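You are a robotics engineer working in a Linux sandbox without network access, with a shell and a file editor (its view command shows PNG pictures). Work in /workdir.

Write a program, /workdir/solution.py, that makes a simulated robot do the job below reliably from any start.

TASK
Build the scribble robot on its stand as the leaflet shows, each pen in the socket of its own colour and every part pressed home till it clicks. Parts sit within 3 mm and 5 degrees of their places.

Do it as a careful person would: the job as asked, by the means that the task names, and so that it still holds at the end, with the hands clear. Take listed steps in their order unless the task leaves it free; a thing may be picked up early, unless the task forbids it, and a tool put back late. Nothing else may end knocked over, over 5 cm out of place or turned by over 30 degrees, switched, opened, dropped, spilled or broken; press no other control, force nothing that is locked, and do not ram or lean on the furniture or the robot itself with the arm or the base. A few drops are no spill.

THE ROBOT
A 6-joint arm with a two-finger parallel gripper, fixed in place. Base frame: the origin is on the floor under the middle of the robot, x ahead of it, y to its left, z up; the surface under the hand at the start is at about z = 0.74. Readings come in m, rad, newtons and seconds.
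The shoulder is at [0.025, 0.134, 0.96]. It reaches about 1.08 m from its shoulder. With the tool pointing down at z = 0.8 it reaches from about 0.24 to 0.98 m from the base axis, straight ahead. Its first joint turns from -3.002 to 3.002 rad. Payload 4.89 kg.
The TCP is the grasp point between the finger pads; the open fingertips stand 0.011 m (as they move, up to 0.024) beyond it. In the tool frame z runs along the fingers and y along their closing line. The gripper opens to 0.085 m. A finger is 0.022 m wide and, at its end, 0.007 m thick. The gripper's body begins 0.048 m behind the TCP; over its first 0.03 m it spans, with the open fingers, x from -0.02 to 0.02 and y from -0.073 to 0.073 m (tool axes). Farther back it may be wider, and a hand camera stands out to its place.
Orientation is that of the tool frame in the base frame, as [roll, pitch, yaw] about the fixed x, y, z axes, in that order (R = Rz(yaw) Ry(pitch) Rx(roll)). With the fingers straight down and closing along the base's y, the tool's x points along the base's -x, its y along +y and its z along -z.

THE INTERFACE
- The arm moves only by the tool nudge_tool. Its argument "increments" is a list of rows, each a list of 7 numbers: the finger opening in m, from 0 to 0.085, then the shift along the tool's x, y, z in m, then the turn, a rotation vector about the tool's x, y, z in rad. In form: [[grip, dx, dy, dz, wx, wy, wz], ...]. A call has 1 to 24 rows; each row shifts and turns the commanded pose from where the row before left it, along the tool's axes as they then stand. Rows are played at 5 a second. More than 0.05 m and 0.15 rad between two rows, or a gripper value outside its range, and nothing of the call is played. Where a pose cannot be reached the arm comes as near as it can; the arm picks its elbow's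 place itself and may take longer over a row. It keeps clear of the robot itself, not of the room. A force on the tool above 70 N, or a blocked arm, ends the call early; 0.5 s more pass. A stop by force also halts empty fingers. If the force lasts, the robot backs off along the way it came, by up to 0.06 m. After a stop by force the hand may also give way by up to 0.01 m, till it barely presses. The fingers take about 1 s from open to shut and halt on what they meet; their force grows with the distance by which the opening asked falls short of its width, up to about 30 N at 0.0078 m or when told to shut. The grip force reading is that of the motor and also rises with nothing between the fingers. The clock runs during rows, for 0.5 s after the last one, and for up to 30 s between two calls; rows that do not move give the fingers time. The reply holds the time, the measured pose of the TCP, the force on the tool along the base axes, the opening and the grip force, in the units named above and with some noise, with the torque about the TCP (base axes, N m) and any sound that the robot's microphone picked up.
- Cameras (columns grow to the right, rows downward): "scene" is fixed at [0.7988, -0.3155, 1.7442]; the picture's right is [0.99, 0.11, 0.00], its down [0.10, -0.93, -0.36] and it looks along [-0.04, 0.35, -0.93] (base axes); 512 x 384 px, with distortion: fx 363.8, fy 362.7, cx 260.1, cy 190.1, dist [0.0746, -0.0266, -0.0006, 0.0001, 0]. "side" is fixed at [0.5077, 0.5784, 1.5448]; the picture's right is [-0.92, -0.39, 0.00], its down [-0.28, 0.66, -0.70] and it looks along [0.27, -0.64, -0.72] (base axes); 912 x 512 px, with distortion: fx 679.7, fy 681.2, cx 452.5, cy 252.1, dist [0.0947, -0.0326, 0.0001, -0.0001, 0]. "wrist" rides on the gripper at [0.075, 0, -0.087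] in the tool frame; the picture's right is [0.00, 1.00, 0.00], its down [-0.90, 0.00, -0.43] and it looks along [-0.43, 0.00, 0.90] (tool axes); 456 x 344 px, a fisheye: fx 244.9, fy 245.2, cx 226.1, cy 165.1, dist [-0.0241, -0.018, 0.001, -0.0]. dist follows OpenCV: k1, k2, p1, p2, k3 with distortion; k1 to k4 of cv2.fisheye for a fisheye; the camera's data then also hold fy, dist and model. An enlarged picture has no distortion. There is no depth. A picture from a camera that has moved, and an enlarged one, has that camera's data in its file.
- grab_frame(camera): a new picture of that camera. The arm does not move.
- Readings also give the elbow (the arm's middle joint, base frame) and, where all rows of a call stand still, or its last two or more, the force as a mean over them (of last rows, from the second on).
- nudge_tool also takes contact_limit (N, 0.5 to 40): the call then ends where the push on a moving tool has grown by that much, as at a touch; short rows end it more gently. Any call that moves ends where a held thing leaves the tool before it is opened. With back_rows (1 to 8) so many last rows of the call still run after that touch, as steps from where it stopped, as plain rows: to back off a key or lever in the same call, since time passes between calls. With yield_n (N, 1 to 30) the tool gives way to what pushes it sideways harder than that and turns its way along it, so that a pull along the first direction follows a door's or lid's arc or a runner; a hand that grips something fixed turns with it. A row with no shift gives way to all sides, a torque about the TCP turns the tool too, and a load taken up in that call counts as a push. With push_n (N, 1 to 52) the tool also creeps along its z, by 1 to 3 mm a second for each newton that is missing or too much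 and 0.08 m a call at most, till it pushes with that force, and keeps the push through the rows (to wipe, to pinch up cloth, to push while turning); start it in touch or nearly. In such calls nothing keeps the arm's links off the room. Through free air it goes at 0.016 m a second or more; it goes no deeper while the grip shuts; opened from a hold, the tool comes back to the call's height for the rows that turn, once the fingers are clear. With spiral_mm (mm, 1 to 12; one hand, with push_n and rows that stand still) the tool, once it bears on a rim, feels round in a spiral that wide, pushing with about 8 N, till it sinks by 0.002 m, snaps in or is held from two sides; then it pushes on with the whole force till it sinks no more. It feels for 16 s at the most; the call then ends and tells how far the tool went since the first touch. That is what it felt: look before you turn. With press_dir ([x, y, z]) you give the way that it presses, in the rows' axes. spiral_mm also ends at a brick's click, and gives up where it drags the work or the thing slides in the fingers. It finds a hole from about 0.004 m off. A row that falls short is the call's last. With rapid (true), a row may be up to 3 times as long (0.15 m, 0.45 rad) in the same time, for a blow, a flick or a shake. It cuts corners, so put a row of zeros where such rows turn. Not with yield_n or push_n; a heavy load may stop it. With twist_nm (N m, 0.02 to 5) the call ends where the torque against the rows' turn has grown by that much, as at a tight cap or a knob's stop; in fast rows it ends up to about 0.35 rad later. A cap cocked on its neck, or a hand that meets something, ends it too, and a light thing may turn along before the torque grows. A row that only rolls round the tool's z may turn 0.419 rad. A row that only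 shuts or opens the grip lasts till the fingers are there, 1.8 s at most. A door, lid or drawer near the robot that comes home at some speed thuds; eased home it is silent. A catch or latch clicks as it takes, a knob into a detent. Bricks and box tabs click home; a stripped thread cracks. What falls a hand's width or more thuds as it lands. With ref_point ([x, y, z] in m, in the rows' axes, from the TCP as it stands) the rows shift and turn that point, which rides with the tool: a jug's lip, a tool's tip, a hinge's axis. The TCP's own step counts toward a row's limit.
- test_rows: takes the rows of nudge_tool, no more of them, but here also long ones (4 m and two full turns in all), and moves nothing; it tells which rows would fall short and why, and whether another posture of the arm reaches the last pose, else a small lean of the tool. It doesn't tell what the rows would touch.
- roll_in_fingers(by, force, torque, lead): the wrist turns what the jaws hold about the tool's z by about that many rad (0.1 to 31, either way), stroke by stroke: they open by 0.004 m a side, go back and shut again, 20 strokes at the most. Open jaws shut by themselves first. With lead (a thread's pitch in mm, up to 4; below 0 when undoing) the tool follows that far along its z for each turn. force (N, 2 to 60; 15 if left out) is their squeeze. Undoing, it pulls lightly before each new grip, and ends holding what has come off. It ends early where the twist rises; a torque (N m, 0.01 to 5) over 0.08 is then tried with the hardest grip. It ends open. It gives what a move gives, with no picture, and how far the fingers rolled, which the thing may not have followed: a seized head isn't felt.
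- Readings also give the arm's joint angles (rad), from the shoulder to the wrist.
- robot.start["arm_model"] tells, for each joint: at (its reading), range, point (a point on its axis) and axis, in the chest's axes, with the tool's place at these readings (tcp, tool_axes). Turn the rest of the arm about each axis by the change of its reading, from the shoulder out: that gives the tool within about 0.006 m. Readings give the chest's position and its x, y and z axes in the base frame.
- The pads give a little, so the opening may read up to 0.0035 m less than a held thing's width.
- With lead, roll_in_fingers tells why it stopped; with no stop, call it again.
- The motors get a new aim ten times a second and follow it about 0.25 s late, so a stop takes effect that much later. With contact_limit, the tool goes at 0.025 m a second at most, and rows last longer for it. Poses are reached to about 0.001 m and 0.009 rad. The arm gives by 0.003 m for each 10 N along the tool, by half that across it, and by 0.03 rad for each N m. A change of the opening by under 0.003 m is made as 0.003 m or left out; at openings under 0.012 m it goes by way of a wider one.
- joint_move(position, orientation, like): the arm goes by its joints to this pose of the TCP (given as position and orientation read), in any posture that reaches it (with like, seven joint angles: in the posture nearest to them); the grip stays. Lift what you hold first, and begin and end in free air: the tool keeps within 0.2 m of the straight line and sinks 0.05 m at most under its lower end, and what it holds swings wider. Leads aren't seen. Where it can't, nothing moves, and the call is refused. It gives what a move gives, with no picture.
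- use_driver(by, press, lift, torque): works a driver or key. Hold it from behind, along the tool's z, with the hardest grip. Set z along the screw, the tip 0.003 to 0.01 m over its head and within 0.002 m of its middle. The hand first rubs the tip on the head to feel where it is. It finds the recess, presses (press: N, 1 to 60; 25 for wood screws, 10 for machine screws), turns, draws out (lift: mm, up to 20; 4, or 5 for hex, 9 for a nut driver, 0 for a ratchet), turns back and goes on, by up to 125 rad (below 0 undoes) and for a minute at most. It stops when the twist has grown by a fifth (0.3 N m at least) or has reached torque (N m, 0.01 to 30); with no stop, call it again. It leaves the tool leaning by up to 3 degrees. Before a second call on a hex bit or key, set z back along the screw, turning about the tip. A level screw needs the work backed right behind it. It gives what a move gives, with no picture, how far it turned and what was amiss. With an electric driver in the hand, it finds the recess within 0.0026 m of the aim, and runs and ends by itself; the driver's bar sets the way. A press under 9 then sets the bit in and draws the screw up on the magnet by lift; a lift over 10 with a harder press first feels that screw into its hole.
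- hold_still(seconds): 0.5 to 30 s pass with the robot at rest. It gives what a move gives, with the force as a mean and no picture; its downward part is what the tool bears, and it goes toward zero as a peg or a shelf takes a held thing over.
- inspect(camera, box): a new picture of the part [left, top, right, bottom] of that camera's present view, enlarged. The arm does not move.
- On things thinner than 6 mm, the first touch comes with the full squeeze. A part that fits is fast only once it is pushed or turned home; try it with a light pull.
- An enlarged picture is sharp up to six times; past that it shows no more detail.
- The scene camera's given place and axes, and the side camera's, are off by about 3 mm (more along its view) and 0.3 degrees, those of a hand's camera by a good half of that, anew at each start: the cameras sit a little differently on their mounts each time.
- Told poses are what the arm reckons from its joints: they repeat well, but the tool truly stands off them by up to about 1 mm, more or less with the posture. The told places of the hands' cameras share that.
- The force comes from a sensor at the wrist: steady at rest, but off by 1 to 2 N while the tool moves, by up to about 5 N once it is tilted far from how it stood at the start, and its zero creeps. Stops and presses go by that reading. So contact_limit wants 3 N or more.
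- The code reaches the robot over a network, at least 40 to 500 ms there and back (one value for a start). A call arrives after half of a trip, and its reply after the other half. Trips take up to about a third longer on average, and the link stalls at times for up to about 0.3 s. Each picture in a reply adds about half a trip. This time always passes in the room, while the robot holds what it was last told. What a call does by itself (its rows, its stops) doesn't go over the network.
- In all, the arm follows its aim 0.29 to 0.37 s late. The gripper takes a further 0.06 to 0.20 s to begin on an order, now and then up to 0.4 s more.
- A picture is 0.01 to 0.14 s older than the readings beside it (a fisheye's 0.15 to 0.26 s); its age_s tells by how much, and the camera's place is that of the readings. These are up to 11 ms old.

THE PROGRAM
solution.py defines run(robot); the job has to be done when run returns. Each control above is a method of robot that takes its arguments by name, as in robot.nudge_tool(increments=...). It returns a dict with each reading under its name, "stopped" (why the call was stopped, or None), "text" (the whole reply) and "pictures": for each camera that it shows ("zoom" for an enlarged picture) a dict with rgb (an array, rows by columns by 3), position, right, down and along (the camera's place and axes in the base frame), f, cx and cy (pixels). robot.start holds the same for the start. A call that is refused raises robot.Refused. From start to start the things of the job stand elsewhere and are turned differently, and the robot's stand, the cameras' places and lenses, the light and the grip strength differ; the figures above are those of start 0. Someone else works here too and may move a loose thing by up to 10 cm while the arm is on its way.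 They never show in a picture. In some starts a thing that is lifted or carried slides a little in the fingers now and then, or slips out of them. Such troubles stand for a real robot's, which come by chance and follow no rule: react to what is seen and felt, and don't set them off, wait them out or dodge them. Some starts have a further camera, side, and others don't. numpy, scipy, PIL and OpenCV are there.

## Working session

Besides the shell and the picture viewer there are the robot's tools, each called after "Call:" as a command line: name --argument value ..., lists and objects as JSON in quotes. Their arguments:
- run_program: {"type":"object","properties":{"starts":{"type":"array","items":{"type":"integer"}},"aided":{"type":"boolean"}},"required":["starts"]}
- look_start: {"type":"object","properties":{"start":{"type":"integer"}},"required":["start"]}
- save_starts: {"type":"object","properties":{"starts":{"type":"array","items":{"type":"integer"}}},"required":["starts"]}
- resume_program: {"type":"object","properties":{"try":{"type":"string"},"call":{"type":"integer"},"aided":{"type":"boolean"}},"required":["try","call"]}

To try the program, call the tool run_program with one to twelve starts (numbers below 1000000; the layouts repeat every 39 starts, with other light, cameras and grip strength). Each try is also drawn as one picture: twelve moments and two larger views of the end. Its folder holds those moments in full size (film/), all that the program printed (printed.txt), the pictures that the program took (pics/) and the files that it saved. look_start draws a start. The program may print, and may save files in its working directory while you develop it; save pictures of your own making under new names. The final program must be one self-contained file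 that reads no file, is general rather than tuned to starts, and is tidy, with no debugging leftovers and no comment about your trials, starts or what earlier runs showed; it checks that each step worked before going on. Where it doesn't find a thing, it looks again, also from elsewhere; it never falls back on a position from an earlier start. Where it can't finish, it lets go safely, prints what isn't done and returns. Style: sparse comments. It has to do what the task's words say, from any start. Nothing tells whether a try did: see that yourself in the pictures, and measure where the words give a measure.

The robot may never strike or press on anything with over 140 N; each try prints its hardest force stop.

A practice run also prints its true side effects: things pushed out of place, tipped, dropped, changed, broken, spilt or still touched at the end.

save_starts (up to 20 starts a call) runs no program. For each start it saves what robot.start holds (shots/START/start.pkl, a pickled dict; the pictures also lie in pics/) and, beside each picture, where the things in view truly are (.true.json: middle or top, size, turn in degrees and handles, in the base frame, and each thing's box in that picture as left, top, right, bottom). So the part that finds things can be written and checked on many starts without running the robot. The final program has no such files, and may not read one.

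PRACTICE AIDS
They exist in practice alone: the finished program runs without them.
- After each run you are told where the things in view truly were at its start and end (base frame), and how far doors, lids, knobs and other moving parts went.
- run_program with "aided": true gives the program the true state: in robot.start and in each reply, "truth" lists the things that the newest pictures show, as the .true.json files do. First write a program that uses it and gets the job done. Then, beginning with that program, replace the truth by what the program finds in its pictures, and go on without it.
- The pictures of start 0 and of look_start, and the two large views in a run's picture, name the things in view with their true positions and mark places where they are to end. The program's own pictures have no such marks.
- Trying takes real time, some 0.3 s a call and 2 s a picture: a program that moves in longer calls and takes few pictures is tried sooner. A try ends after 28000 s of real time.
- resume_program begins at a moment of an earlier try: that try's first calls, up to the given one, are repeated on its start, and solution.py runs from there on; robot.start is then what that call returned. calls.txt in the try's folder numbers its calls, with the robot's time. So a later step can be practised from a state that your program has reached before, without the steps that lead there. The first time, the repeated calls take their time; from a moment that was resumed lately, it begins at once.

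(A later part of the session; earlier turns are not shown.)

```bash
cd /workdir && cat m/c_kit.py m/d_arm.py
```

```text
# ---------------------------------------------------------------- the kit

TABLE = 740.0
BOARD = np.array([600.0, 290.0, 25.0])
ON_STAND = shift(0, 10, 59)     # the deck in the frame of the board's top
OVERHEAD = 122.0                # nothing on the board is higher than this
PEN_SOCKETS = {"purple": (-42, 42), "green": (42, 42), "blue": (42, -42), "red": (-42, -42)}

# The deck's frame lies on its top, with y toward the battery's socket.
DECK = [
    Solid([(-6, disc(75, 96)), (0, disc(75, 96))], paint="wood"),
    block(25.8, 20.8, 0, 13, marks=[rect(23.3, 18.3)]),
    block(32.3, 23.3, 0, 20, at=(0, 50), marks=[rect(29.8, 20.8)]),
    *[cylinder(7, 0, 11, at=(x, 0), paint="black", marks=[disc(4.2)]) for x in (-54, 54)],
    *[cylinder(7, 0, 11, at=(x, -52), paint="black", marks=[disc(3.45)]) for x in (-7, 7)],
    *[cylinder(10.5, 0, 12, at=at, paint=c, marks=[disc(7.5)]) for c, at in PEN_SOCKETS.items()],
]
STAND = [block(169, 19, -59, -0.5), block(19, 169, -59, -0.5)]
LEAFLET = [Solid([(0, rect(420, 2)), (265, rect(420, 2) + (0, 151))], paint="white")]


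def finger_reach(gap):
    return np.sqrt(57 ** 2 - max(gap / 2 - 5, 0) ** 2) - 32.7


def fingers(gap):
    tip, solids = finger_reach(gap), []
    for side in (-1, 1):
        solids.append(block(22.6, 7.6, tip - 38, tip + 0.3, at=(0, side * (gap / 2 + 3.5))))
        solids.append(block(28, 40, -60, tip - 12, at=(0, side * (gap / 2 + 24))))
    return solids


def hand_boxes(narrow, wide):
    """Boxes round the hand and its camera in the tool's frame, for all openings between two."""
    tip, inner, y = finger_reach(narrow), narrow / 2, wide / 2
    finger = np.array([[(-11, inner, tip - 38), (11, y + 7, tip)],
                       [(-14, inner + 2, tip - 50), (14, y + 22, tip - 14)],
                       [(-20, inner + 2, -50), (20, y + 40, tip - 42)]])
    body = [[(-23, -75, -80), (23, 75, -46)], [(-48, -75, -200), (48, 75, -76)],
            [(40, -28, -128), (103, 28, -67)], [(-83, -38, -165), (-40, 38, -106)]]
    return np.sort(np.vstack([finger, finger * (1, -1, 1), body]), axis=1)


@dataclass
class Grasp:
    tool: np.ndarray    # the tool's pose in the part's frame
    width: float        # what the fingers close to
    opening: float
    swing: float = 0.0  # in a rough grasp the part turns as the fingers close, and may dangle this far


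@dataclass(eq=False)
class Kind:
    solids: list        # in a frame that lies on the board while the part is in its holder
    turns: int          # how many turns about z look alike; 0 if it is round
    holds: list         # a point between the pads (x, z), the jaws' turn about z, the width there
    nose: float         # height of the end that goes in first
    depth: float        # how far that end goes in
    holder: list
    stands: bool = False
    drop: float = 0.0       # slanting fingers may have to let it go this far above the board
    play: float = 0.003     # how far it may lean in its holder

    @property
    def rim(self):
        """How far it has to rise to come out of its holder."""
        return max([0, *(solid.corners[:, 2].max() - self.nose for solid in self.holder)])

    @cached_property
    def sides(self):
        """Its poses on the plane z = 0: upright, on one flank or another, upside down."""
        other = turn(y=np.pi / 2) if self.turns == 2 else turn(x=-np.pi / 2)
        sides = [turn(), turn(x=np.pi / 2), other, turn(x=np.pi)]
        return [shift(*-apply(S, self.solids[0].middle)[:2], -apply(S, corners(self.solids))[:, 2].min()) @ S
                for S in (sides if self.turns else sides[:2])]

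    def alike(self, T):
        """The poses that come to the same as T; a standing part keeps its way round unless it is round."""
        if self.turns:
            return [T, T @ turn(z=np.pi)] if self.turns == 2 and lean(T) > 0.3 else [T]
        level = np.arctan2(T[2, 1], T[2, 0]) if lean(T) > 0.3 else 0
        return [T @ turn(z=level + a) for a in sorted(np.radians(range(-150, 181, 30)), key=abs)]

    @cached_property
    def grasps(self):
        """All grasps, the straight and deep ones first."""
        bites = (6, 0), (4, 0), (2, 0), (4, 3), (4, -3), (3, 6), (3, -6), (1.5, 6), (1.5, -6), (2, 8), (2, -8)
        tilts = np.radians(np.arange(-175, 181, 5))
        found = []
        for rank, (x, z, spin, width) in enumerate(self.holds):
            for side, tilt in lattice([0, np.pi] if self.turns else [0], tilts):
                hold = pointing_down((x, 0, z), spin + side, tilt)
                for deep, aside in bites:
                    tool = hold @ shift(aside, 0, deep - finger_reach(width))
                    cost = abs(tilt) + 0.3 * rank + 0.05 * side + 0.06 * (6 - deep) + 0.02 * abs(aside)
                    found += [(cost, Grasp(tool, width, width + 14)), (cost + 0.25, Grasp(tool, width, width + 7))]
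        return [grasp for _, grasp in sorted(found, key=lambda f: f[0])]

    @cached_property
    def fingertips(self):
        return np.array([grasp.tool @ shift(z=finger_reach(grasp.width)) for grasp in self.grasps])


CAN, CAN_END, CROSSWISE = flatted(10, 7.5), flatted(9.2, 6.7), np.pi / 2
MOTOR = Kind([
    Solid([(24.2, CAN), (25, CAN_END)], paint="steel", marks=[disc(1.05, 12) + (x, 0) for x in (-6.2, 6.2)]),
    Solid([(5, CAN), (24.2, CAN)], paint="steel"), Solid([(0, CAN_END), (0.8, CAN), (5, CAN)]),
    cylinder(3, 25, 26.9), cylinder(1, 26.9, 34.1),
], 2, [(0, 21.5, 0, 15), (0, 21.5, CROSSWISE, 20), (0, 13, 0, 15), (0, 13, CROSSWISE, 20)], 0, 13, [], True)
WEIGHT = Kind([
    cylinder(6, 10.6, 22.6, 1, paint="orange"), cylinder(6.5, 11.6, 22.6, 0.7, at=(17.9, 0), paint="yellow"),
    block(10.4, 11.9, 12.8, 20.5, at=(9.7, 0), paint="orange"),
], 1, [(0, 17.5, 0, 12), (9.2, 17, CROSSWISE, 30.4), (17.9, 17, 0, 13)], 10.6, 6.5,
    [cylinder(4, 0, 10.5), cylinder(1, 10.5, 16.5), cylinder(4, 0, 11.5, at=(18, 0))], True, drop=11)
SWITCH = Kind([
    block(26, 16, 12.1, 24.5, 0.8, paint="white"), cylinder(5, 24.5, 28.5, 0.8, paint="red"),
    *[cylinder(2, 3, 12.1, at=(x, 0)) for x in (-7, 7)],
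], 2, [(0, 19, 0, 16), (0, 19, CROSSWISE, 26)], 3, 8, [cylinder(7, 0, 11, at=(x, 0)) for x in (-7, 7)])
LAMP = Kind([
    cylinder(7, 10.8, 21.8, 0.6, paint="yellow"),
    lathe((21.8, 6.5), (26.5, 6.35), (30.3, 5.6), (30.9, 5.15), (33.5, 2.55), paint="yellow"),
    cylinder(2.75, 2.3, 10.8),
], 0, [(0, 18.5, 0, 14)], 2, 9, [cylinder(8.2, 0, 10.5)])
BATTERY = Kind([
    Solid([(z, rect(26.5 - b, 17.5 - b)) for z, b in ((2.8, 2.4), (4, 0), (46.8, 0), (48, 2.4))], paint="teal"),
    *[cylinder(3.2, 0, 2.8, at=(x, 0)) for x in (-6.35, 6.35)],
], 2, [(0, 32, 0, 17.5), (0, 40, 0, 17.5), (0, 38, CROSSWISE, 26.5), (0, 20, CROSSWISE, 26.5)], 0, 20,
    [block(37.7, 28.7, 0, 10)], True)


def pen(colour):
    return Kind([
        lathe((70, 8), (104, 8), (108, 7), paint=colour), cylinder(6, 40, 70, paint="white"),
        cylinder(6, 30, 40), lathe((0, 1.3), (18.2, 6), (30, 6)),
    ], 0, [(0, 88, 0, 16), (0, 98, 0, 16), (0, 52, 0, 12), (0, 30, 0, 12)], 0, 70,
        [cylinder(11.5, 0, 41.9)], play=0.04)


@dataclass(eq=False)
class Part:
    name: str
    kind: Kind
    seat: np.ndarray            # its place in the deck's frame
    T: np.ndarray = None        # where it lies; None while it is lost or in the hand
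    home: np.ndarray = None     # its holder's place in the board's frame
    examined: bool = False      # its pose comes from a close look from several sides
    stops: tuple = ()           # where it has been put down on the way
    fitted: bool = False


def leaflet_steps():
    return [
        Part("motor", MOTOR, shift()),
        Part("weight", WEIGHT, shift(z=17)),
        Part("switch", SWITCH, shift(y=-52)),
        Part("first lamp", LAMP, shift(x=54)),
        Part("second lamp", LAMP, shift(x=-54)),
        Part("battery", BATTERY, shift(y=50)),
        *[Part(f"{c} pen", pen(c), shift(*at, -58)) for c, at in PEN_SOCKETS.items()],
    ]


# ---------------------------------------------------------------- finding things in pictures

def find_deck(view):
    """The deck is a wooden disc on the green board; its sockets tell how it is turned."""
    z, cell = TABLE + BOARD[2] + ON_STAND[2, 3], 4
    xs, ys = np.arange(100, 1250, cell), np.arange(-750, 750, cell)
    r = norm(lattice(span(112, cell), span(112, cell)), axis=1).reshape(57, 57)

    def mean(paint, mask):
        return cv2.filter2D(from_above(view, paint, xs, ys, z), -1, mask / mask.sum())

    merit = mean("wood", r < 72) * mean("board", (r > 82) & (r < 112)) ** 2
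    i, j = np.unravel_index(merit.argmax(), merit.shape)
    poses = [pose((xs[i], ys[j], z), (0, 0, a)) for a in all_round(6)]
    return match([view], DECK, poses, lattice(span(14, 2), span(14, 2), [0]), 2)


def find_leaflet(view, board):
    """The leaflet stands behind the board and leans away from it."""
    poses = [board @ pose((0, 230, -BOARD[2]), (0, 0, a)) for a in span(0.35, 0.04)]
    T, _ = match([view], LEAFLET, poses, lattice(span(200, 8), span(70, 8), [0]) @ board[:3, :3].T, 8)
    poses = [T @ turn(z=a) for a in span(0.04, 0.01)]
    return match([view], LEAFLET, poses, lattice(span(10, 2), span(10, 2), [0]), 3)


def peaks(points, merit, least, apart):
    """The points of most merit, the best first."""
    points, merit = points[merit > least], merit[merit > least]
    while len(points):
        best = points[merit.argmax()]
        yield best
        far = norm(points - best, axis=1) > apart
        points, merit = points[far], merit[far]


def find_standing(kind, view, board, known):
    """Poses on the board, with scores, at which a part of this kind seems to stand upright."""
    key = kind.solids[0]
    grid = lattice(span(BOARD[0] / 2, 2), span(BOARD[1] / 2, 2), [key.middle[2]])
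    grid = grid[norm(grid[:, :2] - ON_STAND[:2, 3], axis=1) > 90]
    merit = sample(view.blobs(key.paint, board[:3, 3], known), view.project(apply(board, grid)))
    yaws = np.radians(np.arange(-90, 360 / kind.turns - 90, 15)) if kind.turns else [0]
    for x, y, z in islice(peaks(grid, merit, 0.12, 22), 8):
        poses = [board @ pose((x, y, 0), (0, 0, a)) for a in yaws]
        T, score = match([view], kind.solids, poses, lattice(span(16, 1.3), span(16, 1.3), [0]), 1.3)
        ring = apply(T, np.c_[disc(28), np.full(32, z)])
        yield T, score * (1 - sample(view.paint(key.paint), view.project(ring)).mean()) ** 2


def right_way_round(solids, views, T):
    """Battery and weight have much the same outline both ways up, but only their tops are plain."""
    body = solids[0]
    flip, vote = about(body.middle, turn(x=np.pi)), 0.0
    low = body.corners.min(0)
    face = lattice(span(0.5, 0.1), span(0.5, 0.1), [1])
    for view, (sign, S) in product(views, ((1, T), (-1, T @ flip))):
        P = apply(S, face * low)
        facing = unit(P.mean(0) - view.eye) @ S[:3, 2]
        if facing > 0.25 and unhidden(P, view.eye, view.blockers).all():
            colours = sample(view.smooth, view.project(P))
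            roughness = (colours - face @ np.linalg.pinv(face) @ colours).std()
            vote += sign * facing ** 2 * np.clip(np.log(roughness / 3 + 0.01), -1, 1)
    return T if vote >= 0 else T @ flip


def find_lying(kind, views, spot, floors):
    """The pose of a part whose paint shows near a spot, flat on a floor or propped up; with a score."""
    solids, paint, middle = kind.solids, kind.solids[0].paint, kind.solids[0].middle
    for view in views:
        alike = [([s for s in others if s.paint == paint], T) for others, T in view.blockers]
        view.maps[paint] = view.paint_besides(paint, alike, 1)
    grid = spot + lattice(*[span(21, 1.5)] * 3)
    shown = np.mean([sample(view.paint(paint), view.project(grid)) for view in views], 0)
    spot = np.average(grid, 0, shown ** 6 + 1e-6)

    def likeliest(starts, offsets, axes, count):
        """Tries each start at all yaws, then improves the best ones, free along and about some axes."""
        found = [match(views, solids, [about(spot, turn(z=a)) @ S for a in yaws], offsets, 2.4)
                 for S in starts for yaws in all_round(15).reshape(2, -1)]
        turns = np.unique(lattice(*[[-1, 0, 1]] * 3) * axes[1], axis=0)
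        for T, _ in sorted(found, key=lambda f: -f[1])[:count]:
            for angle, step in ((0.25, 1.8), (0.15, 1.4), (0.08, 1.0), (0.04, 0.6)):
                poses = [about(apply(T, middle), pose(w=angle * w)) @ T for w in turns if np.abs(w).sum() < 3]
                T, _ = match(views, solids, poses, lattice(*[span(2 * step * a, step) for a in axes[0]]), step)
            yield T

    def refined(T):
        for sigma, reach in ((0.1, 1.5), (0.06, 0.6)):
            T, share = fit(views, solids, T, (2, 2, 2, sigma, sigma, sigma), reach, shift(*apply(T, middle)))
        sunk = apply(T, corners(solids))[:, 2].min() < min(floors) - 3
        return T, 0.0 if sunk else np.sqrt(share * match(views, solids, [T], np.zeros((1, 3)), 0.5)[1])

    flat = [shift(*spot[:2], z) @ side for side in kind.sides for z in floors]
    leaning = [turn(x=a * np.pi) for a in (0, 0.25, 0.4, 0.6)] + [turn(y=a * np.pi) for a in (0.4, 0.6) if kind.turns]
    propped = [shift(*spot) @ S @ shift(*-middle) for S in leaning]
    poses = [*likeliest(flat, lattice(span(18, 2), span(18, 2), [0]), ((1, 1, 0), (0, 0, 1)), 10),
             *likeliest(propped, lattice(span(9, 2.4), span(9, 2.4), span(14, 2.4)), np.ones((2, 3)), 4)]
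    T, score = max(map(refined, poses), key=lambda f: f[1])
    return refined(right_way_round(solids, views, T)) if kind in (BATTERY, WEIGHT) else (T, score)


# ---------------------------------------------------------------- the arm

class Trouble(Exception):
    """A step did not work and has to be taken up again."""


def tool_pose(reading):
    T = np.eye(4)
    T[:3, :3] = Rotation.from_euler("xyz", reading["orientation"]).as_matrix()
    return placed(T, np.array(reading["position"]) * 1000)


class Kinematics:
    def __init__(self, start):
        model, chest = start["arm_model"], np.array(start["chest axes"])
        self.used = norm(model["axis"], axis=1) > 0.5
        self.zero = np.array(model["at"])[self.used]
        self.limits = np.array(model["range"])[self.used].T
        self.points = (np.array(model["point"])[self.used] @ chest + start["chest position"]) * 1000
        self.axes = np.array(model["axis"])[self.used] @ chest
        self.tool = tool_pose(start)

    def forward(self, q):
        T, points, axes = np.eye(4), [], []
        for point, axis, angle in zip(self.points, self.axes, q - self.zero):
            points.append(apply(T, point))
            axes.append(T[:3, :3] @ axis)
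            T = T @ pose(point, axis * angle) @ shift(*-point)
        return T @ self.tool, np.array(points), np.array(axes)

    def wrist(self, q):
        """The middles of the three wrist joints in the tool's frame."""
        T, points, _ = self.forward(q)
        return apply(inv(T), points[3:])

    def solve(self, goal):
        """Joint angles for a pose in the arm's first posture; None if it is out of reach."""
        q = self.zero.copy()
        for _ in range(50):
            T, points, axes = self.forward(q)
            miss = np.r_[goal[:3, 3] - T[:3, 3], 300 * rotvec(goal @ inv(T))]
            if norm(miss) < 0.3:
                q[5] = (q[5] + np.pi) % (2 * np.pi) - np.pi
                inside = (q > self.limits[0] + 0.06).all() and (q < self.limits[1] - 0.06).all()
                return q if inside and q[2] > 0.3 and np.sin(q[4]) * np.sin(self.zero[4]) > 0.3 else None
            J = np.c_[np.cross(axes, T[:3, 3] - points), 300 * axes].T
            step = J.T @ np.linalg.solve(J @ J.T + 100 * np.eye(6), miss)
            q += step * min(1, 0.4 / np.abs(step).max())
            q[2] = max(q[2], 0.05)
        return None


class Arm:
    """Keeps track of the commanded pose (aim) as well as the measured one (T)."""

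    def __init__(self, robot):
        self.robot = robot
        self.kinematics = Kinematics(robot.start)
        self.clicked, self.opening, self.balance = False, 85.0, 1.0
        self.take(robot.start)
        self.aim = self.T
        self.lens = robot.grab_frame(camera="wrist")["pictures"]["wrist"]
        self.told_mount = self.mount = inv(self.T) @ camera_pose(self.lens)

    def take(self, reading):
        self.T = tool_pose(reading)
        self.gap = reading["finger_gap"] * 1000
        self.force = np.array(reading["contact_force"])
        self.joints = np.array(reading["joint angles"])[self.kinematics.used]
        self.clicked |= any("heard" in line and ("snap" in line or "click" in line)
                            for line in reading["text"].splitlines())
        return not reading["stopped"]

    def nudge(self, steps, **options):
        rows = [[self.opening / 1000, *(S[:3, 3] / 1000).tolist(), *rotvec(S).tolist()] for S in steps]
        return self.take(self.robot.nudge_tool(increments=rows, **options))

    def move(self, *goals, speed=35.0, rest=0, **options):
        """Goes through the poses in straight lines; False if something stopped it."""
        path = [self.aim]
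        for goal in goals:
            start = path[-1]
            rows = max(norm(goal[:3, 3] - start[:3, 3]) / speed, norm(rotvec(inv(start) @ goal)) / 0.13)
            rows = int(rows) + 1
            path += [between(start, goal, (i + 1) / rows) for i in range(rows)]
        path += path[-1:] * rest
        for i in range(0, len(path) - 1, 24):
            leg = path[i:i + 25]
            arrived = self.nudge([inv(A) @ B for A, B in zip(leg, leg[1:])], **options)
            self.aim = leg[-1]
            if not arrived:
                passed = [T for A, B in zip(leg, leg[1:]) for T in line(A, B, 0.2)]
                self.aim = min(passed, key=lambda T: norm(T[:3, 3] - self.T[:3, 3]))
                if "contact_limit" not in options or self.gap < 4:
                    self.aim = self.T
                return False
        if not options and norm(self.force) < 4:
            if norm(self.aim[:3, 3] - self.T[:3, 3]) > 1.5:
                self.aim = placed(self.aim, self.T[:3, 3])
            if norm(rotvec(inv(self.aim) @ self.T)) > 0.015:
                self.aim = placed(self.T, self.aim[:3, 3])
        return True

    def jaws(self, opening):
        self.opening = opening
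        self.nudge([np.eye(4)] * 2)

    def look(self, around=None, radius=0.0, blockers=(), gain=1.0):
        """A picture of the wrist camera: the whole view, or an enlarged one round some points."""
        if around is None:
            reply = self.robot.grab_frame(camera="wrist")
        else:
            whole, around = View(self.lens, self.T @ self.mount), np.reshape(around, (-1, 3))
            q, margin = whole.project(around), radius * whole.pixels_per_mm(around.mean(0))
            middle = (q.min(0) + q.max(0)) / 2
            half = np.clip(np.ptp(q, axis=0).max() / 2 + margin, 38, 125)
            middle = np.clip(middle, half, whole.size - half)
            reply = self.robot.inspect(camera="wrist", box=[int(v) for v in (*middle - half, *middle + half)])
        picture = reply["pictures"]["wrist" if around is None else "zoom"]
        self.T = placed(camera_pose(picture) @ inv(self.told_mount), self.T[:3, 3])
        return View(picture, self.T @ self.mount, self.balance, [(fingers(self.gap), self.T), *blockers], gain)
```

```bash
cd /workdir && cat m/e_room.py
```

```text
# ---------------------------------------------------------------- planning

WRIST_RADIUS = 62.0


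class Room:
    """What is known to stand where."""

    def __init__(self, kinematics):
        self.kinematics, self.parts = kinematics, leaflet_steps()
        self.deck = self.board = None
        self.leaflet = None     # its foot's pose and its width; till it is seen, it may be anywhere behind the board

    def follow_deck(self):
        """Moves the board, and what lies on it, to where the deck now is."""
        board = upright(self.deck) @ inv(ON_STAND)
        for part in self.parts:
            if part.T is not None:
                part.T = board @ inv(self.board) @ part.T
        self.board = board

    def other_parts(self, part):
        return [(p.kind.solids, self.deck @ p.seat if p.fitted else p.T)
                for p in self.parts if p is not part and p.T is not None]

    def bodies(self, without=None):
        holders = [(p.kind.holder, self.board @ p.home) for p in self.parts if p.home is not None and p.kind.holder]
        return [(DECK, self.deck), (STAND, self.deck), *holders, *self.other_parts(without)]

    def above_ground(self, points):
        """How high points are over the board or, beside it, over the table."""
        P = apply(inv(self.board), points)
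        return P[..., 2] + BOARD[2] * (np.abs(P[..., :2]) > BOARD[:2] / 2).any(-1)

    def floors(self, point):
        """The heights of the table, board and deck on which a part seen near a point may lie."""
        off_board = (np.abs(apply(inv(self.board), point)[:2]) - BOARD[:2] / 2).max()
        over_deck = norm(point[:2] - self.deck[:2, 3]) < 90 and point[2] > self.deck[2, 3] - 15
        top = self.board[2, 3]
        return list(compress((top - BOARD[2], top, self.deck[2, 3]), (off_board > -70, off_board < 20, over_deck)))

    def resting_points(self, part):
        """A grid of the points at which a lost part may be: low over the ground, or held up by something."""
        grid = apply(self.board, lattice(span(520, 5), span(230, 5), np.arange(-19, 105, 6)))
        height, things = self.above_ground(grid), cKDTree(surface(self.bodies(part))[:, :2])
        propped = np.isfinite(things.query(grid[:, :2], distance_upper_bound=30)[0])
        return grid[(height > 0) & ((height < 28) | propped)]

    def under_deck(self, kind, T):
        P = apply(inv(self.deck) @ T, corners(kind.solids))
        return P[:, 2].max() < 0 and norm(P[:, :2], axis=1).min() < 79

    def gain(self, point):
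        """How much a picture of a point has to be brightened: it is dark under the deck."""
        x, y, z = apply(inv(self.deck), point)
        return 2.5 if np.hypot(x, y) < 85 and z < -20 else 1.0

    def in_socket(self, part, T):
        kind, off = part.kind, inv(self.deck @ part.seat) @ T
        inside = kind.depth - off[2, 3]
        at_mouth = apply(off, (0, 0, kind.nose + inside))
        turned = kind.turns == 1 and abs(heading(off)) > 0.07
        return inside > 3 and norm(at_mouth[:2]) < 3 and lean(off) < 0.15 and not turned

    def inward(self, T, most):
        """A pose shifted by up to so much toward the board's middle line, away from its edges."""
        y = apply(inv(self.board @ ON_STAND), T[:3, 3])[1]
        return shift(*np.clip(-y, -most, most) * self.board[:3, 1]) @ T

    def pushed_clear(self, T, joints, outline, height=OVERHEAD):
        """The nearest pose that has hand and wrist so high above the board, and short of the leaflet."""
        P = apply(T, np.vstack([outline, self.kinematics.wrist(joints)]))
        radius = np.r_[np.zeros(len(outline)), [WRIST_RADIUS] * 3]
        rise = max(0, self.board[2, 3] + height - (P[:, 2] - radius).min()) * UP
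        leaflet, width = self.leaflet or (self.board @ shift(0, BOARD[1] / 2 + 20, -BOARD[2]), 2 * BOARD[0])
        x, y, z = apply(inv(leaflet), P + rise).T
        near = (np.abs(x) - radius < width / 2 + 50) & (z - radius < 285)
        beyond = (y + 1.15 * radius + 10 - 0.55 * z)[near].max(initial=0)
        return shift(*(rise - beyond * leaflet[:3, 1])) @ T


@dataclass
class Route:
    T: np.ndarray       # the part's pose
    grasp: Grasp
    back: float         # the open hand comes down this far back along its fingers
    out: np.ndarray     # the level shift after which the part can go straight up


class Planner:
    """Finds grasps of one part that are in reach and keep clear of everything else."""

    def __init__(self, room, part):
        self.room, self.part, self.kind = room, part, part.kind
        self.routes, self.prospects = {}, {}
        rim = block(*BOARD[:2], -1, 0)
        self.things = surface(room.bodies(part))
        self.cloud = np.vstack([self.things, apply(room.board, rim.on_edges(rim.sharp, 5)[0])])
        self.own = surface([(part.kind.solids, np.eye(4))])

    def clear(self, tools, boxes):
        return all(self.room.above_ground(apply(tool, box_corners(boxes))).min() > 1
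                   and distance_to_boxes(self.cloud, boxes, tool) > 0.3 for tool in tools)

    def clear_way_up(self, tool, via, boxes):
        top = shift(z=max(0, self.room.board[2, 3] + OVERHEAD - via[2, 3])) @ via
        return self.clear(line(tool, via, 8) + line(via, top, 12), boxes)

    def in_reach(self, tool, outline):
        room, kinematics = self.room, self.room.kinematics
        joints = kinematics.solve(tool)
        if joints is None or not np.allclose(room.pushed_clear(tool, joints, outline, -99), tool):
            return False
        wrist = apply(tool, kinematics.wrist(joints))
        free = min(wrist[:, 2].min() - room.board[2, 3], norm(self.things - wrist[:, None], axis=2).min())
        return free > WRIST_RADIUS and kinematics.solve(room.pushed_clear(tool, joints, outline)) is not None

    def way_in(self, tool, boxes):
        """How far back along its fingers the hand comes down to get to a pose; None if it cannot."""
        outline = box_corners(boxes)
        if self.clear([tool], boxes) and self.in_reach(tool, outline):
            for back in (45, 25, 80):
                start = tool @ shift(z=-back)
                if self.clear_way_up(tool, start, boxes) and self.in_reach(start, outline):
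                    return back
        return None

    def slides_freely(self, T, way, give):
        gaps = [distance_to_solids(self.things, self.kind.solids, S) for S in line(T, shift(*way) @ T, 4)]
        return min(gaps) > min(gaps[0], 0) - give

    def ways_out(self, T, tool):
        if not self.room.under_deck(self.kind, T):
            yield np.zeros(3)
            return
        outward = unit((tool[:3, 3] - self.room.deck[:3, 3]) * (1, 1, 0))
        for distance, angle in product(range(10, 100, 10), (0, 0.5, -0.5, 1, -1)):
            out = apply(turn(z=angle), distance * outward + 3 * UP)
            if not self.room.under_deck(self.kind, shift(*out) @ T) and self.slides_freely(T, out, 0.5):
                yield out

    def route(self, T, grasp):
        """How the hand gets to the part at T and away with it; None if it cannot."""
        tool, boxes = T @ grasp.tool, hand_boxes(grasp.width, grasp.opening)
        back = self.way_in(tool, boxes)
        for out in self.ways_out(T, tool) if back else ():
            if self.clear_way_up(tool, shift(*out) @ tool, boxes):
                return Route(T, grasp, back, out)
        return None

    def downward(self, T):
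        """Which grasps of the part at T have the fingers point downward, close about level and miss the ground."""
        across, closing, along, middle = (T @ self.kind.fingertips)[:, :3].transpose(2, 0, 1)
        low = self.room.above_ground(np.array([middle - 11 * across, middle + 11 * across])).min(0)
        return (along[:, 2] < -0.48) & (np.abs(closing[:, 2]) < 0.45) & (low > 1)

    def first_route(self, poses, usable, i):
        grasp = self.kind.grasps[i]
        for T in compress(poses, usable[:, i]):
            key = T.tobytes(), i
            if key not in self.routes:
                pinched = distance_to_boxes(self.own, hand_boxes(grasp.width, grasp.width), grasp.tool)
                self.routes[key] = self.route(T, grasp) if pinched > -0.4 else None
            if self.routes[key]:
                return self.routes[key]
        return None

    def link(self, start, goal, tries):
        """The routes at both ends for the best grasp that takes the part from one pose to another."""
        starts, goals = self.kind.alike(start), self.kind.alike(goal)
        at_start, at_goal = (np.array([self.downward(T) for T in poses]) for poses in (starts, goals))
        picks = ((i, self.first_route(starts, at_start, i)) for i in np.flatnonzero(at_start.any(0) & at_goal.any(0)))
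        for i, pick in islice(((i, pick) for i, pick in picks if pick), tries):
            put = self.first_route(goals, at_goal, i)
            if put:
                return pick, put
        return None

    def to_seat(self, start, tries):
        if self.kind.stands and lean(start) > 0.3:
            return None
        return self.link(start, self.room.deck @ self.part.seat, tries)

    def free_places(self, sides):
        """Poses on free patches of the board, other than those in which the part has been left before."""
        grid = apply(self.room.board, lattice(span(220, 20), span(80, 20), [0]))
        free = cKDTree(self.things[:, :2]).query(grid[:, :2])[0]
        patches = list(islice(peaks(grid, np.minimum(free, 80) - 0.03 * norm(grid[:, :2], axis=1), -99, 70), 4))
        for side, patch, yaw in product(sides, patches, all_round(30)):
            T = pose(patch, (0, 0, yaw)) @ shift(*-apply(side, self.own).mean(0)[:2], self.kind.drop) @ side
            new = all(norm(T[:3, 3] - S[:3, 3]) + 40 * norm(rotvec(inv(T) @ S)) > 30 for S in self.part.stops)
            if new and distance_to_solids(self.things, self.kind.solids, T) > 4:
                yield T

    @cached_property
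    def places(self):
        """Where the part can be left; its holder serves for one that cannot stand by itself."""
        kind, home = self.kind, self.part.home
        if kind.stands:
            return list(self.free_places(kind.sides))
        return [*self.free_places(kind.sides[1:]), *([] if home is None else [self.room.board @ home])]

    def leads_to_seat(self, place):
        """Whether the part gets from a place to its seat, at once or after being turned upright in stages."""
        key, T = place.tobytes(), shift(z=-self.kind.drop) @ place
        if key not in self.prospects:
            higher = [S for S in self.places if self.kind.stands and S[2, 2] > T[2, 2] + 0.5]
            self.prospects[key] = bool(self.to_seat(T, 60)) or any(
                self.link(T, S, 30) and self.leads_to_seat(S) for S in higher)
        return self.prospects[key]

    def plan(self):
        """Routes to the seat or, failing that, to a place where the part can be taken better."""
        start, last_resort = self.part.T, None
        routes = self.to_seat(start, 200)
        if routes:
            return *routes, True
        for place in self.places:
            routes = self.link(start, place, 30)
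            if routes and self.leads_to_seat(place):
                return *routes, False
            last_resort = last_resort or routes
        routes = last_resort or self.pinch_out()
        return routes and (*routes, False)

    def pinches(self):
        """Rough grasps from all sides, the narrow and square ones first."""
        T, body, found = self.part.T, apply(self.part.T, self.own), []
        floor, slimmest = body[:, 2].min(), np.ptp(body[:, :2] @ disc(1).T, axis=0).min()
        middles = apply(T, [self.own.mean(0), *(s.middle for s in self.kind.solids if s.radius > 9)])
        for tilt, yaw, middle, along in product(span(1.2, 0.3), all_round(15), middles, span(10, 5)):
            at = apply(pose(middle, (0, 0, yaw)), (along, 0, -4))
            at[2] = max(at[2], floor + 2 + 11 * abs(np.sin(tilt)))
            tips = inv(T) @ pointing_down(at, yaw, tilt)
            x, y, z = apply(inv(tips), self.own).T
            covered, firmly = y[(np.abs(x) < 11) & (z < 0)], y[(np.abs(x) < 9) & (z < -2)]
            on_button = self.kind is SWITCH and abs(tips[2, 1]) > 0.5
            if len(firmly) and np.ptp(firmly) > 9 and np.ptp(covered) < 55 and not on_button:
                width = np.ptp(covered)
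                tool = tips @ shift(0, covered.min() + width / 2, -finger_reach(width))
                cost = abs(tilt) + 0.05 * width + 0.4 * (width - np.ptp(firmly)) + 0.02 * norm([x.mean(), y.mean()])
                swing = norm([x, y, z], axis=0).max()
                found.append((cost, Grasp(tool, min(width, slimmest) - 3, width + 8, swing)))
        return [grasp for _, grasp in sorted(found, key=lambda f: f[0])]

    def pinch_out(self):
        """Routes that take the part, just as it lies, to where there is more room."""
        T = self.part.T
        as_it_lies = shift(z=-apply(T, self.own)[:, 2].min()) @ T
        places = list(self.free_places([as_it_lies]))
        for grasp in self.pinches():
            if distance_to_boxes(self.own, hand_boxes(grasp.opening, grasp.opening), grasp.tool) > 1:
                pick = self.route(T, grasp)
                put = pick and next(filter(None, (self.route(place, grasp) for place in places)), None)
                if put:
                    return pick, put
        return None
```

```bash
cd /workdir && cat m/f_build.py
```

```text
# ---------------------------------------------------------------- the job

class Builder:
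    def __init__(self, robot):
        self.robot, self.arm = robot, Arm(robot)
        self.room = Room(self.arm.kinematics)
        self.held = None    # the part in the hand
        self.grip = None    # its pose in the tool's frame
        self.grasp = None

    # ---- moving

    def move(self, *goals, **options):
        arrived = self.arm.move(*goals, **options)
        if self.held and self.arm.gap < 4:
            self.held = None
            raise Trouble("it slipped out of the fingers")
        return arrived

    def outline(self):
        P = box_corners(hand_boxes(0, 85))
        return np.vstack([P, apply(self.grip, corners(self.held.kind.solids))]) if self.held else P

    def travel(self, goal, opening=85.0, down=False):
        """Goes up, and across above everything, till the hand is over a pose or down at it."""
        arm, kinematics, outline = self.arm, self.arm.kinematics, self.outline()
        start, first, last = arm.aim, arm.joints, kinematics.solve(goal)
        if last is None:
            raise Trouble("a pose is out of reach")
        speed, height = (20, OVERHEAD + self.grasp.swing) if self.held else (35, OVERHEAD)
        length = norm(goal[:2, 3] - start[:2, 3])
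        rows = int(max(length / speed, np.abs(last - first)[3:].sum() / 0.12)) + 1
        way = []
        for s in np.linspace(0, 1, rows + 1):
            joints, T = first + s * (last - first), between(start, goal, s)
            if 0 < s < 1:
                T = placed(kinematics.forward(joints)[0], T[:3, 3])
            if self.held:
                T = self.room.inward(T, max(length * min(s, 1 - s) - 25, 0))
            way.append(self.room.pushed_clear(T, joints, outline, height))
        arrived = way[0][2, 3] < start[2, 3] + 3 or self.move(way[0], speed=speed)
        if not self.held:
            arm.opening = opening
        if not (arrived and self.move(*way[1:], *[way[-1], goal] * down, speed=36, rest=2)):
            raise Trouble("the arm was stopped on its way")

    # ---- finding the deck

    def look(self, around, radius, without=None):
        """A close picture, with the things that may hide something in it."""
        middle = np.reshape(around, (-1, 3)).mean(0)
        near = [(solids, T) for solids, T in self.room.bodies(without)
                if solids is not without and norm(T[:2, 3] - middle[:2]) < 170]
        if self.held and self.held is not without:
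            near.append((self.held.kind.solids, self.arm.T @ self.grip))
        return self.arm.look(around, radius, near, self.room.gain(middle))

    def measure_deck(self, around, radius, reach):
        """Fits the deck anew in a close picture; False if it is not about where it was."""
        room, step = self.room, reach / 6
        view = self.look(around, radius, DECK) if room.board is not None else self.arm.look(around, radius)
        poses = [room.deck @ turn(z=a) for a in span(reach / 80, 0.02)]
        T, _ = match([view], DECK, poses, lattice(span(reach, step), span(reach, step), [0]), step)
        T, share = fit([view], DECK, T, (3, 3, 3, 0.01, 0.01, 0.03), 1.5 * step)
        if share > 0.55:
            room.deck = T
        return share > 0.55

    def vantage(self, x, y, yaw):
        """Goes high above a place, to look across a line at the given yaw from the robot's side."""
        yaw = yaw + np.pi / 2 * (1 if np.sin(yaw) * x - np.cos(yaw) * y > 0 else -1)
        T = pointing_down((x, y, TABLE + 315), yaw) @ shift(x=25)
        while self.arm.kinematics.solve(T) is None and norm(T[:2, 3]) > 400:
            T = placed(T, T[:3, 3] * (0.97, 0.97, 1))
        if self.room.board is None:
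            self.move(T, rest=2)
        else:
            self.travel(T)

    def locate_deck(self):
        """Finds the deck from afar and ends above it; tells whether the board has moved."""
        room, before = self.room, self.room.deck

        def guesses():
            if before is not None:
                yield *before[:2, 3], heading(before)
            else:
                T, score = max((find_deck(View(p)) for p in self.robot.start["pictures"].values()),
                               key=lambda found: found[1])
                if score > 0.3:
                    yield *T[:2, 3], heading(T)
            for x, y in ((720, 0), (450, 0), (650, 350), (650, -350)):
                yield x, y, np.pi / 2

        for x, y, yaw in guesses():
            self.vantage(x, y, yaw)
            T, score = find_deck(self.arm.look())
            if score > 0.3 and norm(T[:2, 3] - (x, y)) + 100 * abs(np.sin(heading(T) - yaw)) > 35:
                self.vantage(*T[:2, 3], heading(T))
                T, score = find_deck(self.arm.look())
            for deck in compress((T, before), (score > 0.3, before is not None)):
                room.deck = deck
                if any(self.measure_deck(deck[:3, 3], 88, reach) for reach in (9, 18)):
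                    moved = room.board is None or norm((room.board @ ON_STAND - room.deck)[:2, 3]) > 3
                    if moved:
                        room.follow_deck()
                    return moved
            room.deck = before
        raise Trouble("the deck was not found")

    def locate_leaflet(self):
        picture = self.robot.grab_frame(camera="scene")["pictures"]["scene"]
        T, score = find_leaflet(View(picture), self.room.board)
        self.room.leaflet = (T, np.ptp(corners(LEAFLET)[:, 0])) if score > 0.5 else None

    def calibrate(self):
        """Works out the camera's true place on the hand, and its colour cast, from views of the deck."""
        arm, room = self.arm, self.room
        seen = [(arm.T, inv(arm.T @ arm.mount) @ room.deck)]
        for yaw, tilt, height in ((heading(arm.T), 0, 110), (heading(room.deck), 0.45, 165),
                                  (heading(room.deck), 0, 110)):
            T = pointing_down(room.deck[:3, 3] + height * UP, yaw, tilt) @ shift(x=-5)
            if arm.kinematics.solve(T) is not None:
                self.travel(T)
                if not self.measure_deck(room.deck[:3, 3], 88, 5):
                    raise Trouble("the deck is not where it was seen")
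                seen.append((arm.T, inv(arm.T @ arm.mount) @ room.deck))
        marks = np.c_[disc(40, 4), np.zeros(4)]

        def misses(x):
            mount, deck = arm.mount @ pose(x[:3], x[3:6]), room.deck @ pose(x[6:9], x[9:])
            off = [(apply(tool @ mount @ view, marks) - apply(deck, marks)) / (0.15, 0.15, 0.3)
                   for tool, view in seen]
            return np.r_[np.ravel(off), x[:3] / 2.5, x[3:6] / 0.005]

        x = least_squares(misses, np.zeros(12), x_scale="jac").x
        if np.abs(misses(x)).max() > 12:
            raise Trouble("the views of the deck disagree")
        arm.mount, room.deck = arm.mount @ pose(x[:3], x[3:6]), room.deck @ pose(x[6:9], x[9:])
        room.follow_deck()
        view = arm.look(room.deck[:3, 3], 88)
        wood = np.median(sample(view.rgb, view.project(apply(room.deck, lattice(span(45, 3), span(45, 3), [0])))), 0)
        arm.balance = np.array([1.175, 1, 0.78]) * wood[1] / wood

    # ---- finding the parts

    def survey(self):
        """Finds the parts standing in their holders, the most colourful first."""
        room, views = self.room, []
        for side in (-1, 1):
            self.vantage(*apply(room.board, (150 * side, 0, 0))[:2], heading(room.board))
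            views.append(self.arm.look(apply(room.board, (190 * side, 0, 30)), 160))
        for part in reversed(room.parts):
            known = room.other_parts(part)
            found = [f for view in views for f in find_standing(part.kind, view, room.board, known)]
            T, score = max(found, key=lambda f: f[1], default=(None, 0))
            if score > 0.33:
                part.T, part.home = T, inv(room.board) @ T

    def viewpoints(self, point, height, tilts, count):
        """Takes the camera to so many places, well apart, from which it looks straight at a point."""
        arm, room, options, rays = self.arm, self.room, [], []
        nearby = point + lattice([0, -10, 10], [0, -10, 10], [0, 8])
        for tilt, yaw in product(tilts, all_round(30)):
            T = pointing_down((0, 0, room.board[2, 3] + height), yaw, tilt)
            ray, eye = (T @ arm.mount)[:3, 2:].T
            T = shift(*(point - eye - ray * (point[2] - eye[2]) / ray[2])) @ T
            joints = arm.kinematics.solve(T)
            if joints is not None and np.allclose(room.pushed_clear(T, joints, self.outline()), T):
                shown = unhidden(nearby, (T @ arm.mount)[:3, 3], [(DECK[:1] + STAND, room.deck)])
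                if shown[0]:
                    options.append((T, ray, joints, 4 * tilts.index(tilt) - 40 * shown.mean()))
        for _ in range(count):
            options = [o for o in options if all(o[1] @ ray < 0.82 for ray in rays)]
            if options:
                T, ray, *_ = min(options, key=lambda o: norm(o[2] - arm.joints) + o[3])
                rays.append(ray)
                self.travel(T)
                yield

    def examine(self, part, spot):
        """Looks closely from three sides at a spot where the part may be; gives its pose and a score."""
        size = norm(corners(part.kind.solids) - part.kind.solids[0].middle, axis=1).max()
        views = [self.look(spot, size + 18, part)
                 for _ in self.viewpoints(spot, OVERHEAD + 35, (0, -0.25, 0.3, -0.5, 0.6), 3)]
        if len(views) < 2:
            return None, 0.0
        T, score = find_lying(part.kind, views, spot, self.room.floors(spot))
        if part.kind.turns == 2 and T[:3, 0] @ (self.room.deck @ part.seat)[:3, 0] < 0:
            T = T @ turn(z=np.pi)
        return T, score

    def sightings(self, part):
        """Spots with the part's paint: on the board, under the deck and on the table round about."""
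        room, paint = self.room, part.kind.solids[0].paint
        grid = room.resting_points(part)
        best, second, fresh = np.zeros(len(grid)), np.zeros(len(grid)), np.ones(len(grid), bool)
        known = [([s for s in DECK if s.paint == paint], room.deck), *room.other_parts(part)]
        side = np.sign(part.home[0, 3]) if part.home is not None else 1
        steep, slanting = (0, 0.3, 0.6), (-0.5, -0.25)
        rounds = [(170, 0, 220, 3, steep), (45, -35, 55, 2, slanting), (45, 55, 55, 2, slanting),
                  (350, 0, 220, 3, steep), (-140, 0, 220, 3, steep), (-45, -35, 55, 2, slanting),
                  (-45, 55, 55, 2, slanting), (-350, 0, np.inf, 8, steep)]
        for x, y, reach, count, tilts in rounds:
            point = apply(room.board, (x * side, y, 8))
            for _ in self.viewpoints(point, OVERHEAD + 70, tilts, 2 + (tilts is steep)):
                view = self.arm.look(gain=room.gain(point))
                q = view.project(grid)
                merit = sample(view.blobs(paint, point, known + view.blockers), q) * view.shows(q)
                best, second = np.maximum(best, merit), np.maximum(second, np.minimum(best, merit))
            merit = (second + 0.3 * np.minimum(best, 2 * second)) * fresh * (norm(grid - point, axis=1) < reach)
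            for spot in islice(peaks(grid, merit, 0.2, 30), count):
                yield spot
                fresh &= norm(grid - spot, axis=1) > 22

    def search(self, part, likely=None):
        """Finds a lost part, or one that has just been left at about a pose."""
        first = [] if likely is None else [apply(likely, part.kind.solids[0].middle)]
        part.T, best = None, 0.45
        for spot in chain(first, self.sightings(part)):
            T, score = self.examine(part, spot)
            if score > best:
                part.T, part.examined, best = T, True, score
            if score > 0.62:
                break
        if part.T is None:
            raise Trouble("it was not found")

    def measure_part(self, part, reach):
        """Fits a part anew in a close picture; False if it is not about where it was."""
        room, kind, T, step = self.room, part.kind, part.T, max(reach / 10, 0.5)
        standing = lean(T) < 0.2
        at_home = standing and part.home is not None and norm((room.board @ part.home - T)[:3, 3]) < 5
        view = self.look(apply(T, corners(kind.solids[:3])), reach + 4, part)
        angles = [0] if standing and not kind.turns else span(0.03 * reach, 0.05)
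        poses = [about(apply(T, kind.solids[0].middle), turn(z=a)) @ T for a in angles]
        T, score = match([view], kind.solids, poses, lattice(span(reach, step), span(reach, step), [0]), step)
        T, _ = match([view], kind.solids, [T], lattice(span(1.5, 0.25), span(1.5, 0.25), [0]), 0.25, False)
        play = kind.play if standing else 0.003
        sigma = 2, 2, 0.15, play, play, 0.1 if len(angles) > 1 else 1e-4
        T, share = fit([view], kind.solids, T, sigma, 1.0 if play > 0.01 else 0.5, shift(*T[:3, 3]))
        if min(score, share) < 0.4:
            return False
        part.T = T
        if at_home:
            part.home = inv(room.board) @ upright(T)
        return True

    def measure_grip(self):
        """Finds how the part now sits in the fingers: as before, or slid and turned between the pads."""
        if self.grasp.swing:
            return
        arm, solids = self.arm, self.held.kind.solids
        T = arm.T @ self.grip
        view = self.look(apply(T, corners(solids)), 7, self.held)
        across = arm.T[:3, 1]
        down = unit(across * across[2] - UP)
        pads = placed(arm.T, apply(arm.T, (0, 0, 16)))
        pads[:3, :3] = np.c_[np.cross(across, down), across, down]
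        offsets = lattice([0], span(1.5, 0.25), span(0.5, 0.25)) @ pads[:3, :3].T
        T, _ = match([view], solids, [T], offsets, 0.25, False)
        T, share = fit([view], solids, T, (0.15, 1, 0.3, 0.01, 0.006, 0.03), 0.4, pads)
        poses = [pads @ turn(y=a) @ inv(pads) @ T for a in span(0.4, 0.02)]
        offsets = lattice(span(1.8, 0.6), [0], np.arange(-6, 14, 0.3)) @ pads[:3, :3].T
        slid, _ = match([view], solids, poses, offsets, 0.3, False)
        slid, better = fit([view], solids, slid, (0.6, 1, 2, 0.01, 0.03, 0.03), 0.5, pads)
        before, after = (view.project(apply(S, corners(solids))) for S in (T, slid))
        moved = norm(after - before, axis=1).mean() / view.pixels_per_mm(pads[:3, 3])
        self.grip = inv(arm.T) @ (slid if better > share + 0.05 and moved > 0.4 else T)

    # ---- taking and leaving a part

    def pick_up(self, part, route):
        arm, grasp = self.arm, route.grasp
        self.travel(route.T @ grasp.tool @ shift(z=-route.back), grasp.opening, down=True)
        part.T, self.grasp = route.T, grasp
        seen = self.measure_part(part, 3) or part.examined
        T, tool, part.T = part.T, part.T @ grasp.tool, None
        if not seen:
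            raise Trouble("it is not where it was seen")
        if not (arm.move(tool @ shift(z=-20)) and arm.move(tool, contact_limit=5)):
            if norm((arm.T - tool)[:3, 3]) > 2.5:
                self.let_go(route.back)
                raise Trouble("the fingers met something")
            arm.move(shift(z=1) @ arm.aim)
        arm.jaws(0)
        if not grasp.width - 3.6 < arm.gap < (grasp.opening - 2 if grasp.swing else grasp.width + 2):
            self.let_go(route.back)
            raise Trouble("the fingers did not close on it")
        self.held, self.grip = part, inv(arm.T) @ T
        self.measure_grip()
        if not self.room.in_socket(part, T):
            way = route.out * UP, route.out, route.out + (part.kind.rim + 10) * UP
            if not self.move(*[shift(*step) @ arm.aim for step in way], contact_limit=12):
                self.move(tool, contact_limit=5)
                self.let_go(route.back)
                raise Trouble("it did not come free")

    def let_go(self, back=45):
        """Opens the fingers and draws back; gives the pose in which the part was left."""
        T = self.arm.T @ self.grip if self.held else None
        self.held = None
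        self.arm.jaws(self.grasp.opening)
        self.arm.move(self.arm.aim @ shift(z=-back))
        return T

    def lay_down(self, part, place, back=45):
        part.stops += (place,)
        self.travel(place @ inv(self.grip))
        self.measure_grip()
        above = part.kind.rim * (lean(place) < 0.2) + self.grasp.swing + 10
        self.move(shift(z=above) @ place @ inv(self.grip), speed=22)
        self.move(shift(z=-3 - part.kind.drop) @ place @ inv(self.grip), contact_limit=4)
        self.search(part, self.let_go(back))

    def put_aside(self, part):
        """Leaves the held part in its holder or on the board, wherever the present grip allows."""
        planner, grasp, kind = Planner(self.room, part), replace(self.grasp, tool=inv(self.grip)), part.kind
        places = [T for place in planner.places for T in kind.alike(place)]
        places.sort(key=lambda T: round((T @ grasp.tool)[2, 2], 1))
        self.lay_down(part, next((T for T in places if planner.route(T, grasp)), places[0]))

    # ---- putting a part in

    def over_seat(self, height):
        """The tool's pose that has the held part this high above its seat."""
        return self.room.deck @ self.held.seat @ shift(z=height) @ inv(self.grip)

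    def height(self):
        return (self.arm.T @ self.grip - self.room.deck @ self.held.seat)[2, 3]

    def steer(self, goal):
        """Brings the nose over its socket, as closely as the arm's steps of about 1 mm allow."""
        arm, nose = self.arm, (0, 0, self.held.kind.nose)
        self.move(goal, rest=1)
        for _ in range(4):
            miss = (apply(goal @ self.grip, nose) - apply(arm.T @ self.grip, nose))[:2]
            if np.abs(miss).max() < 0.58:
                break
            if norm(miss) > 4:
                raise Trouble("its socket is out of reach")
            self.move(shift(*(0.7 * miss * (np.abs(miss) > 0.5))) @ arm.aim, rest=1)

    def press(self, force, depth):
        self.move(shift(z=-depth) @ self.arm.aim, speed=3, contact_limit=max(force - max(self.arm.force[2], 0), 3))

    def enter(self, part):
        arm, kind = self.arm, part.kind
        socket = apply(self.room.deck @ part.seat, (0, 0, kind.nose + kind.depth))
        self.travel(self.over_seat(kind.depth + 6))
        if not self.measure_deck(socket, 70, 6):
            raise Trouble("the deck is not where it was seen")
        self.measure_grip()
        arm.clicked = False
        for attempt, aside in enumerate((0, 0, 1, -1, 1j, -1j, 2, -2)):
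            self.move(self.over_seat(kind.depth + 6), speed=22, rest=2)
            self.measure_deck(socket, 60, 2)
            self.measure_grip()
            aside *= np.exp(1j * heading(arm.T))
            self.steer(shift(aside.real, aside.imag) @ self.over_seat(kind.depth + 3))
            self.move(shift(z=-kind.depth - 5) @ arm.aim, contact_limit=4)
            for force in (8, 13)[:attempt + 1]:
                if self.height() > kind.depth - 3:
                    self.press(force, 7)
            if self.height() < kind.depth - 3:
                return
            self.move(shift(z=8) @ arm.aim, speed=8)
        raise Trouble("it did not enter its socket")

    def insert(self, part):
        """Presses the part home. A slanting or lopsided grasp would press askew, so that only sets it in."""
        arm, room, askew = self.arm, self.room, False
        if not room.in_socket(part, arm.T @ self.grip):
            self.enter(part)
            askew = lean(arm.T) < np.pi - 0.35 or norm(self.grasp.tool[:2, 3]) > 9
        for force in (13, 19, 25, 31, 38):
            if arm.clicked or self.height() < (part.kind.depth / 2 if askew else -5):
                break
            self.press(force, max(self.height(), 0) + 5 + force / 2.5)
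        if arm.clicked:
            self.let_go()
            return self.check(part)
        self.measure_grip()
        if room.in_socket(part, arm.T @ self.grip):
            part.T, part.examined = self.let_go(), True
        if self.held or not askew:
            raise Trouble("it did not click")

    def check(self, part):
        """A part that has clicked counts as fitted unless it is seen away from its seat."""
        room, middle = self.room, part.kind.solids[0].middle
        part.T, part.fitted = room.deck @ part.seat, True
        if not self.measure_part(part, 2):
            self.locate_deck()
            seat = apply(room.deck @ part.seat, middle)
            T, score = self.examine(part, seat)
            if score > 0.62 and norm(apply(T, middle) - seat) > 5:
                part.T, part.examined, part.fitted = T, True, False
                raise Trouble("it is not in its place")

    # ---- the steps in their order

    def prepare(self):
        for tries_left in (2, 1, 0):
            try:
                self.locate_deck()
                self.calibrate()
                return self.survey()
            except Trouble:
                if not tries_left:
                    raise

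    def advance(self, part):
        """Takes the part one step nearer to its seat."""
        room = self.room
        if self.held:
            return self.insert(part)
        if part.T is None:
            self.search(part)
        plan = Planner(room, part).plan()
        if plan and not part.examined:
            pick = plan[0]
            self.travel(pick.T @ pick.grasp.tool @ shift(z=-pick.back), pick.grasp.width + 30)
            if not self.measure_part(part, 10):
                part.T = None
                raise Trouble("it is not where it was seen")
            plan = Planner(room, part).plan()
        if not plan:
            part.T = None
            raise Trouble("the hand cannot get at it")
        pick, put, direct = plan
        if direct:
            part.seat = inv(room.deck) @ put.T
        self.pick_up(part, pick)
        return self.insert(part) if direct else self.lay_down(part, put.T, put.back)

    def take_stock(self):
        """After a trouble: looks where things now stand, and puts a held part down to take it afresh."""
        moved = self.locate_deck()
        self.locate_leaflet()
        if self.held and not moved:
            self.put_aside(self.held)

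    def fit_part(self, part):
        troubles, upset, self.arm.clicked = Counter(), False, False
        for _ in range(20):
            try:
                if upset:
                    self.take_stock()
                self.advance(part)
                upset = False
            except Trouble as trouble:
                troubles[str(trouble)] += 1
                if troubles[str(trouble)] > 4:
                    raise
                print(f"{part.name}: {trouble}; trying again")
                upset = True
            if part.fitted:
                return
        raise Trouble("it could not be brought to its socket")

    def leave(self):
        with suppress(Trouble, self.robot.Refused):
            if self.held:
                self.put_aside(self.held)
        with suppress(Trouble, self.robot.Refused):
            if self.room.board is not None:
                self.vantage(*apply(self.room.board, (0, -120, 0))[:2], heading(self.room.board))


def run(robot):
    builder = Builder(robot)
    try:
        builder.prepare()
        for part in builder.room.parts:
            builder.fit_part(part)
    except (Trouble, robot.Refused) as trouble:
        print("Stopped:", trouble)
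    builder.leave()
    missing = [part.name for part in builder.room.parts if not part.fitted]
    print("Not fitted: " + ", ".join(missing) if missing else "All parts have clicked home.")
```

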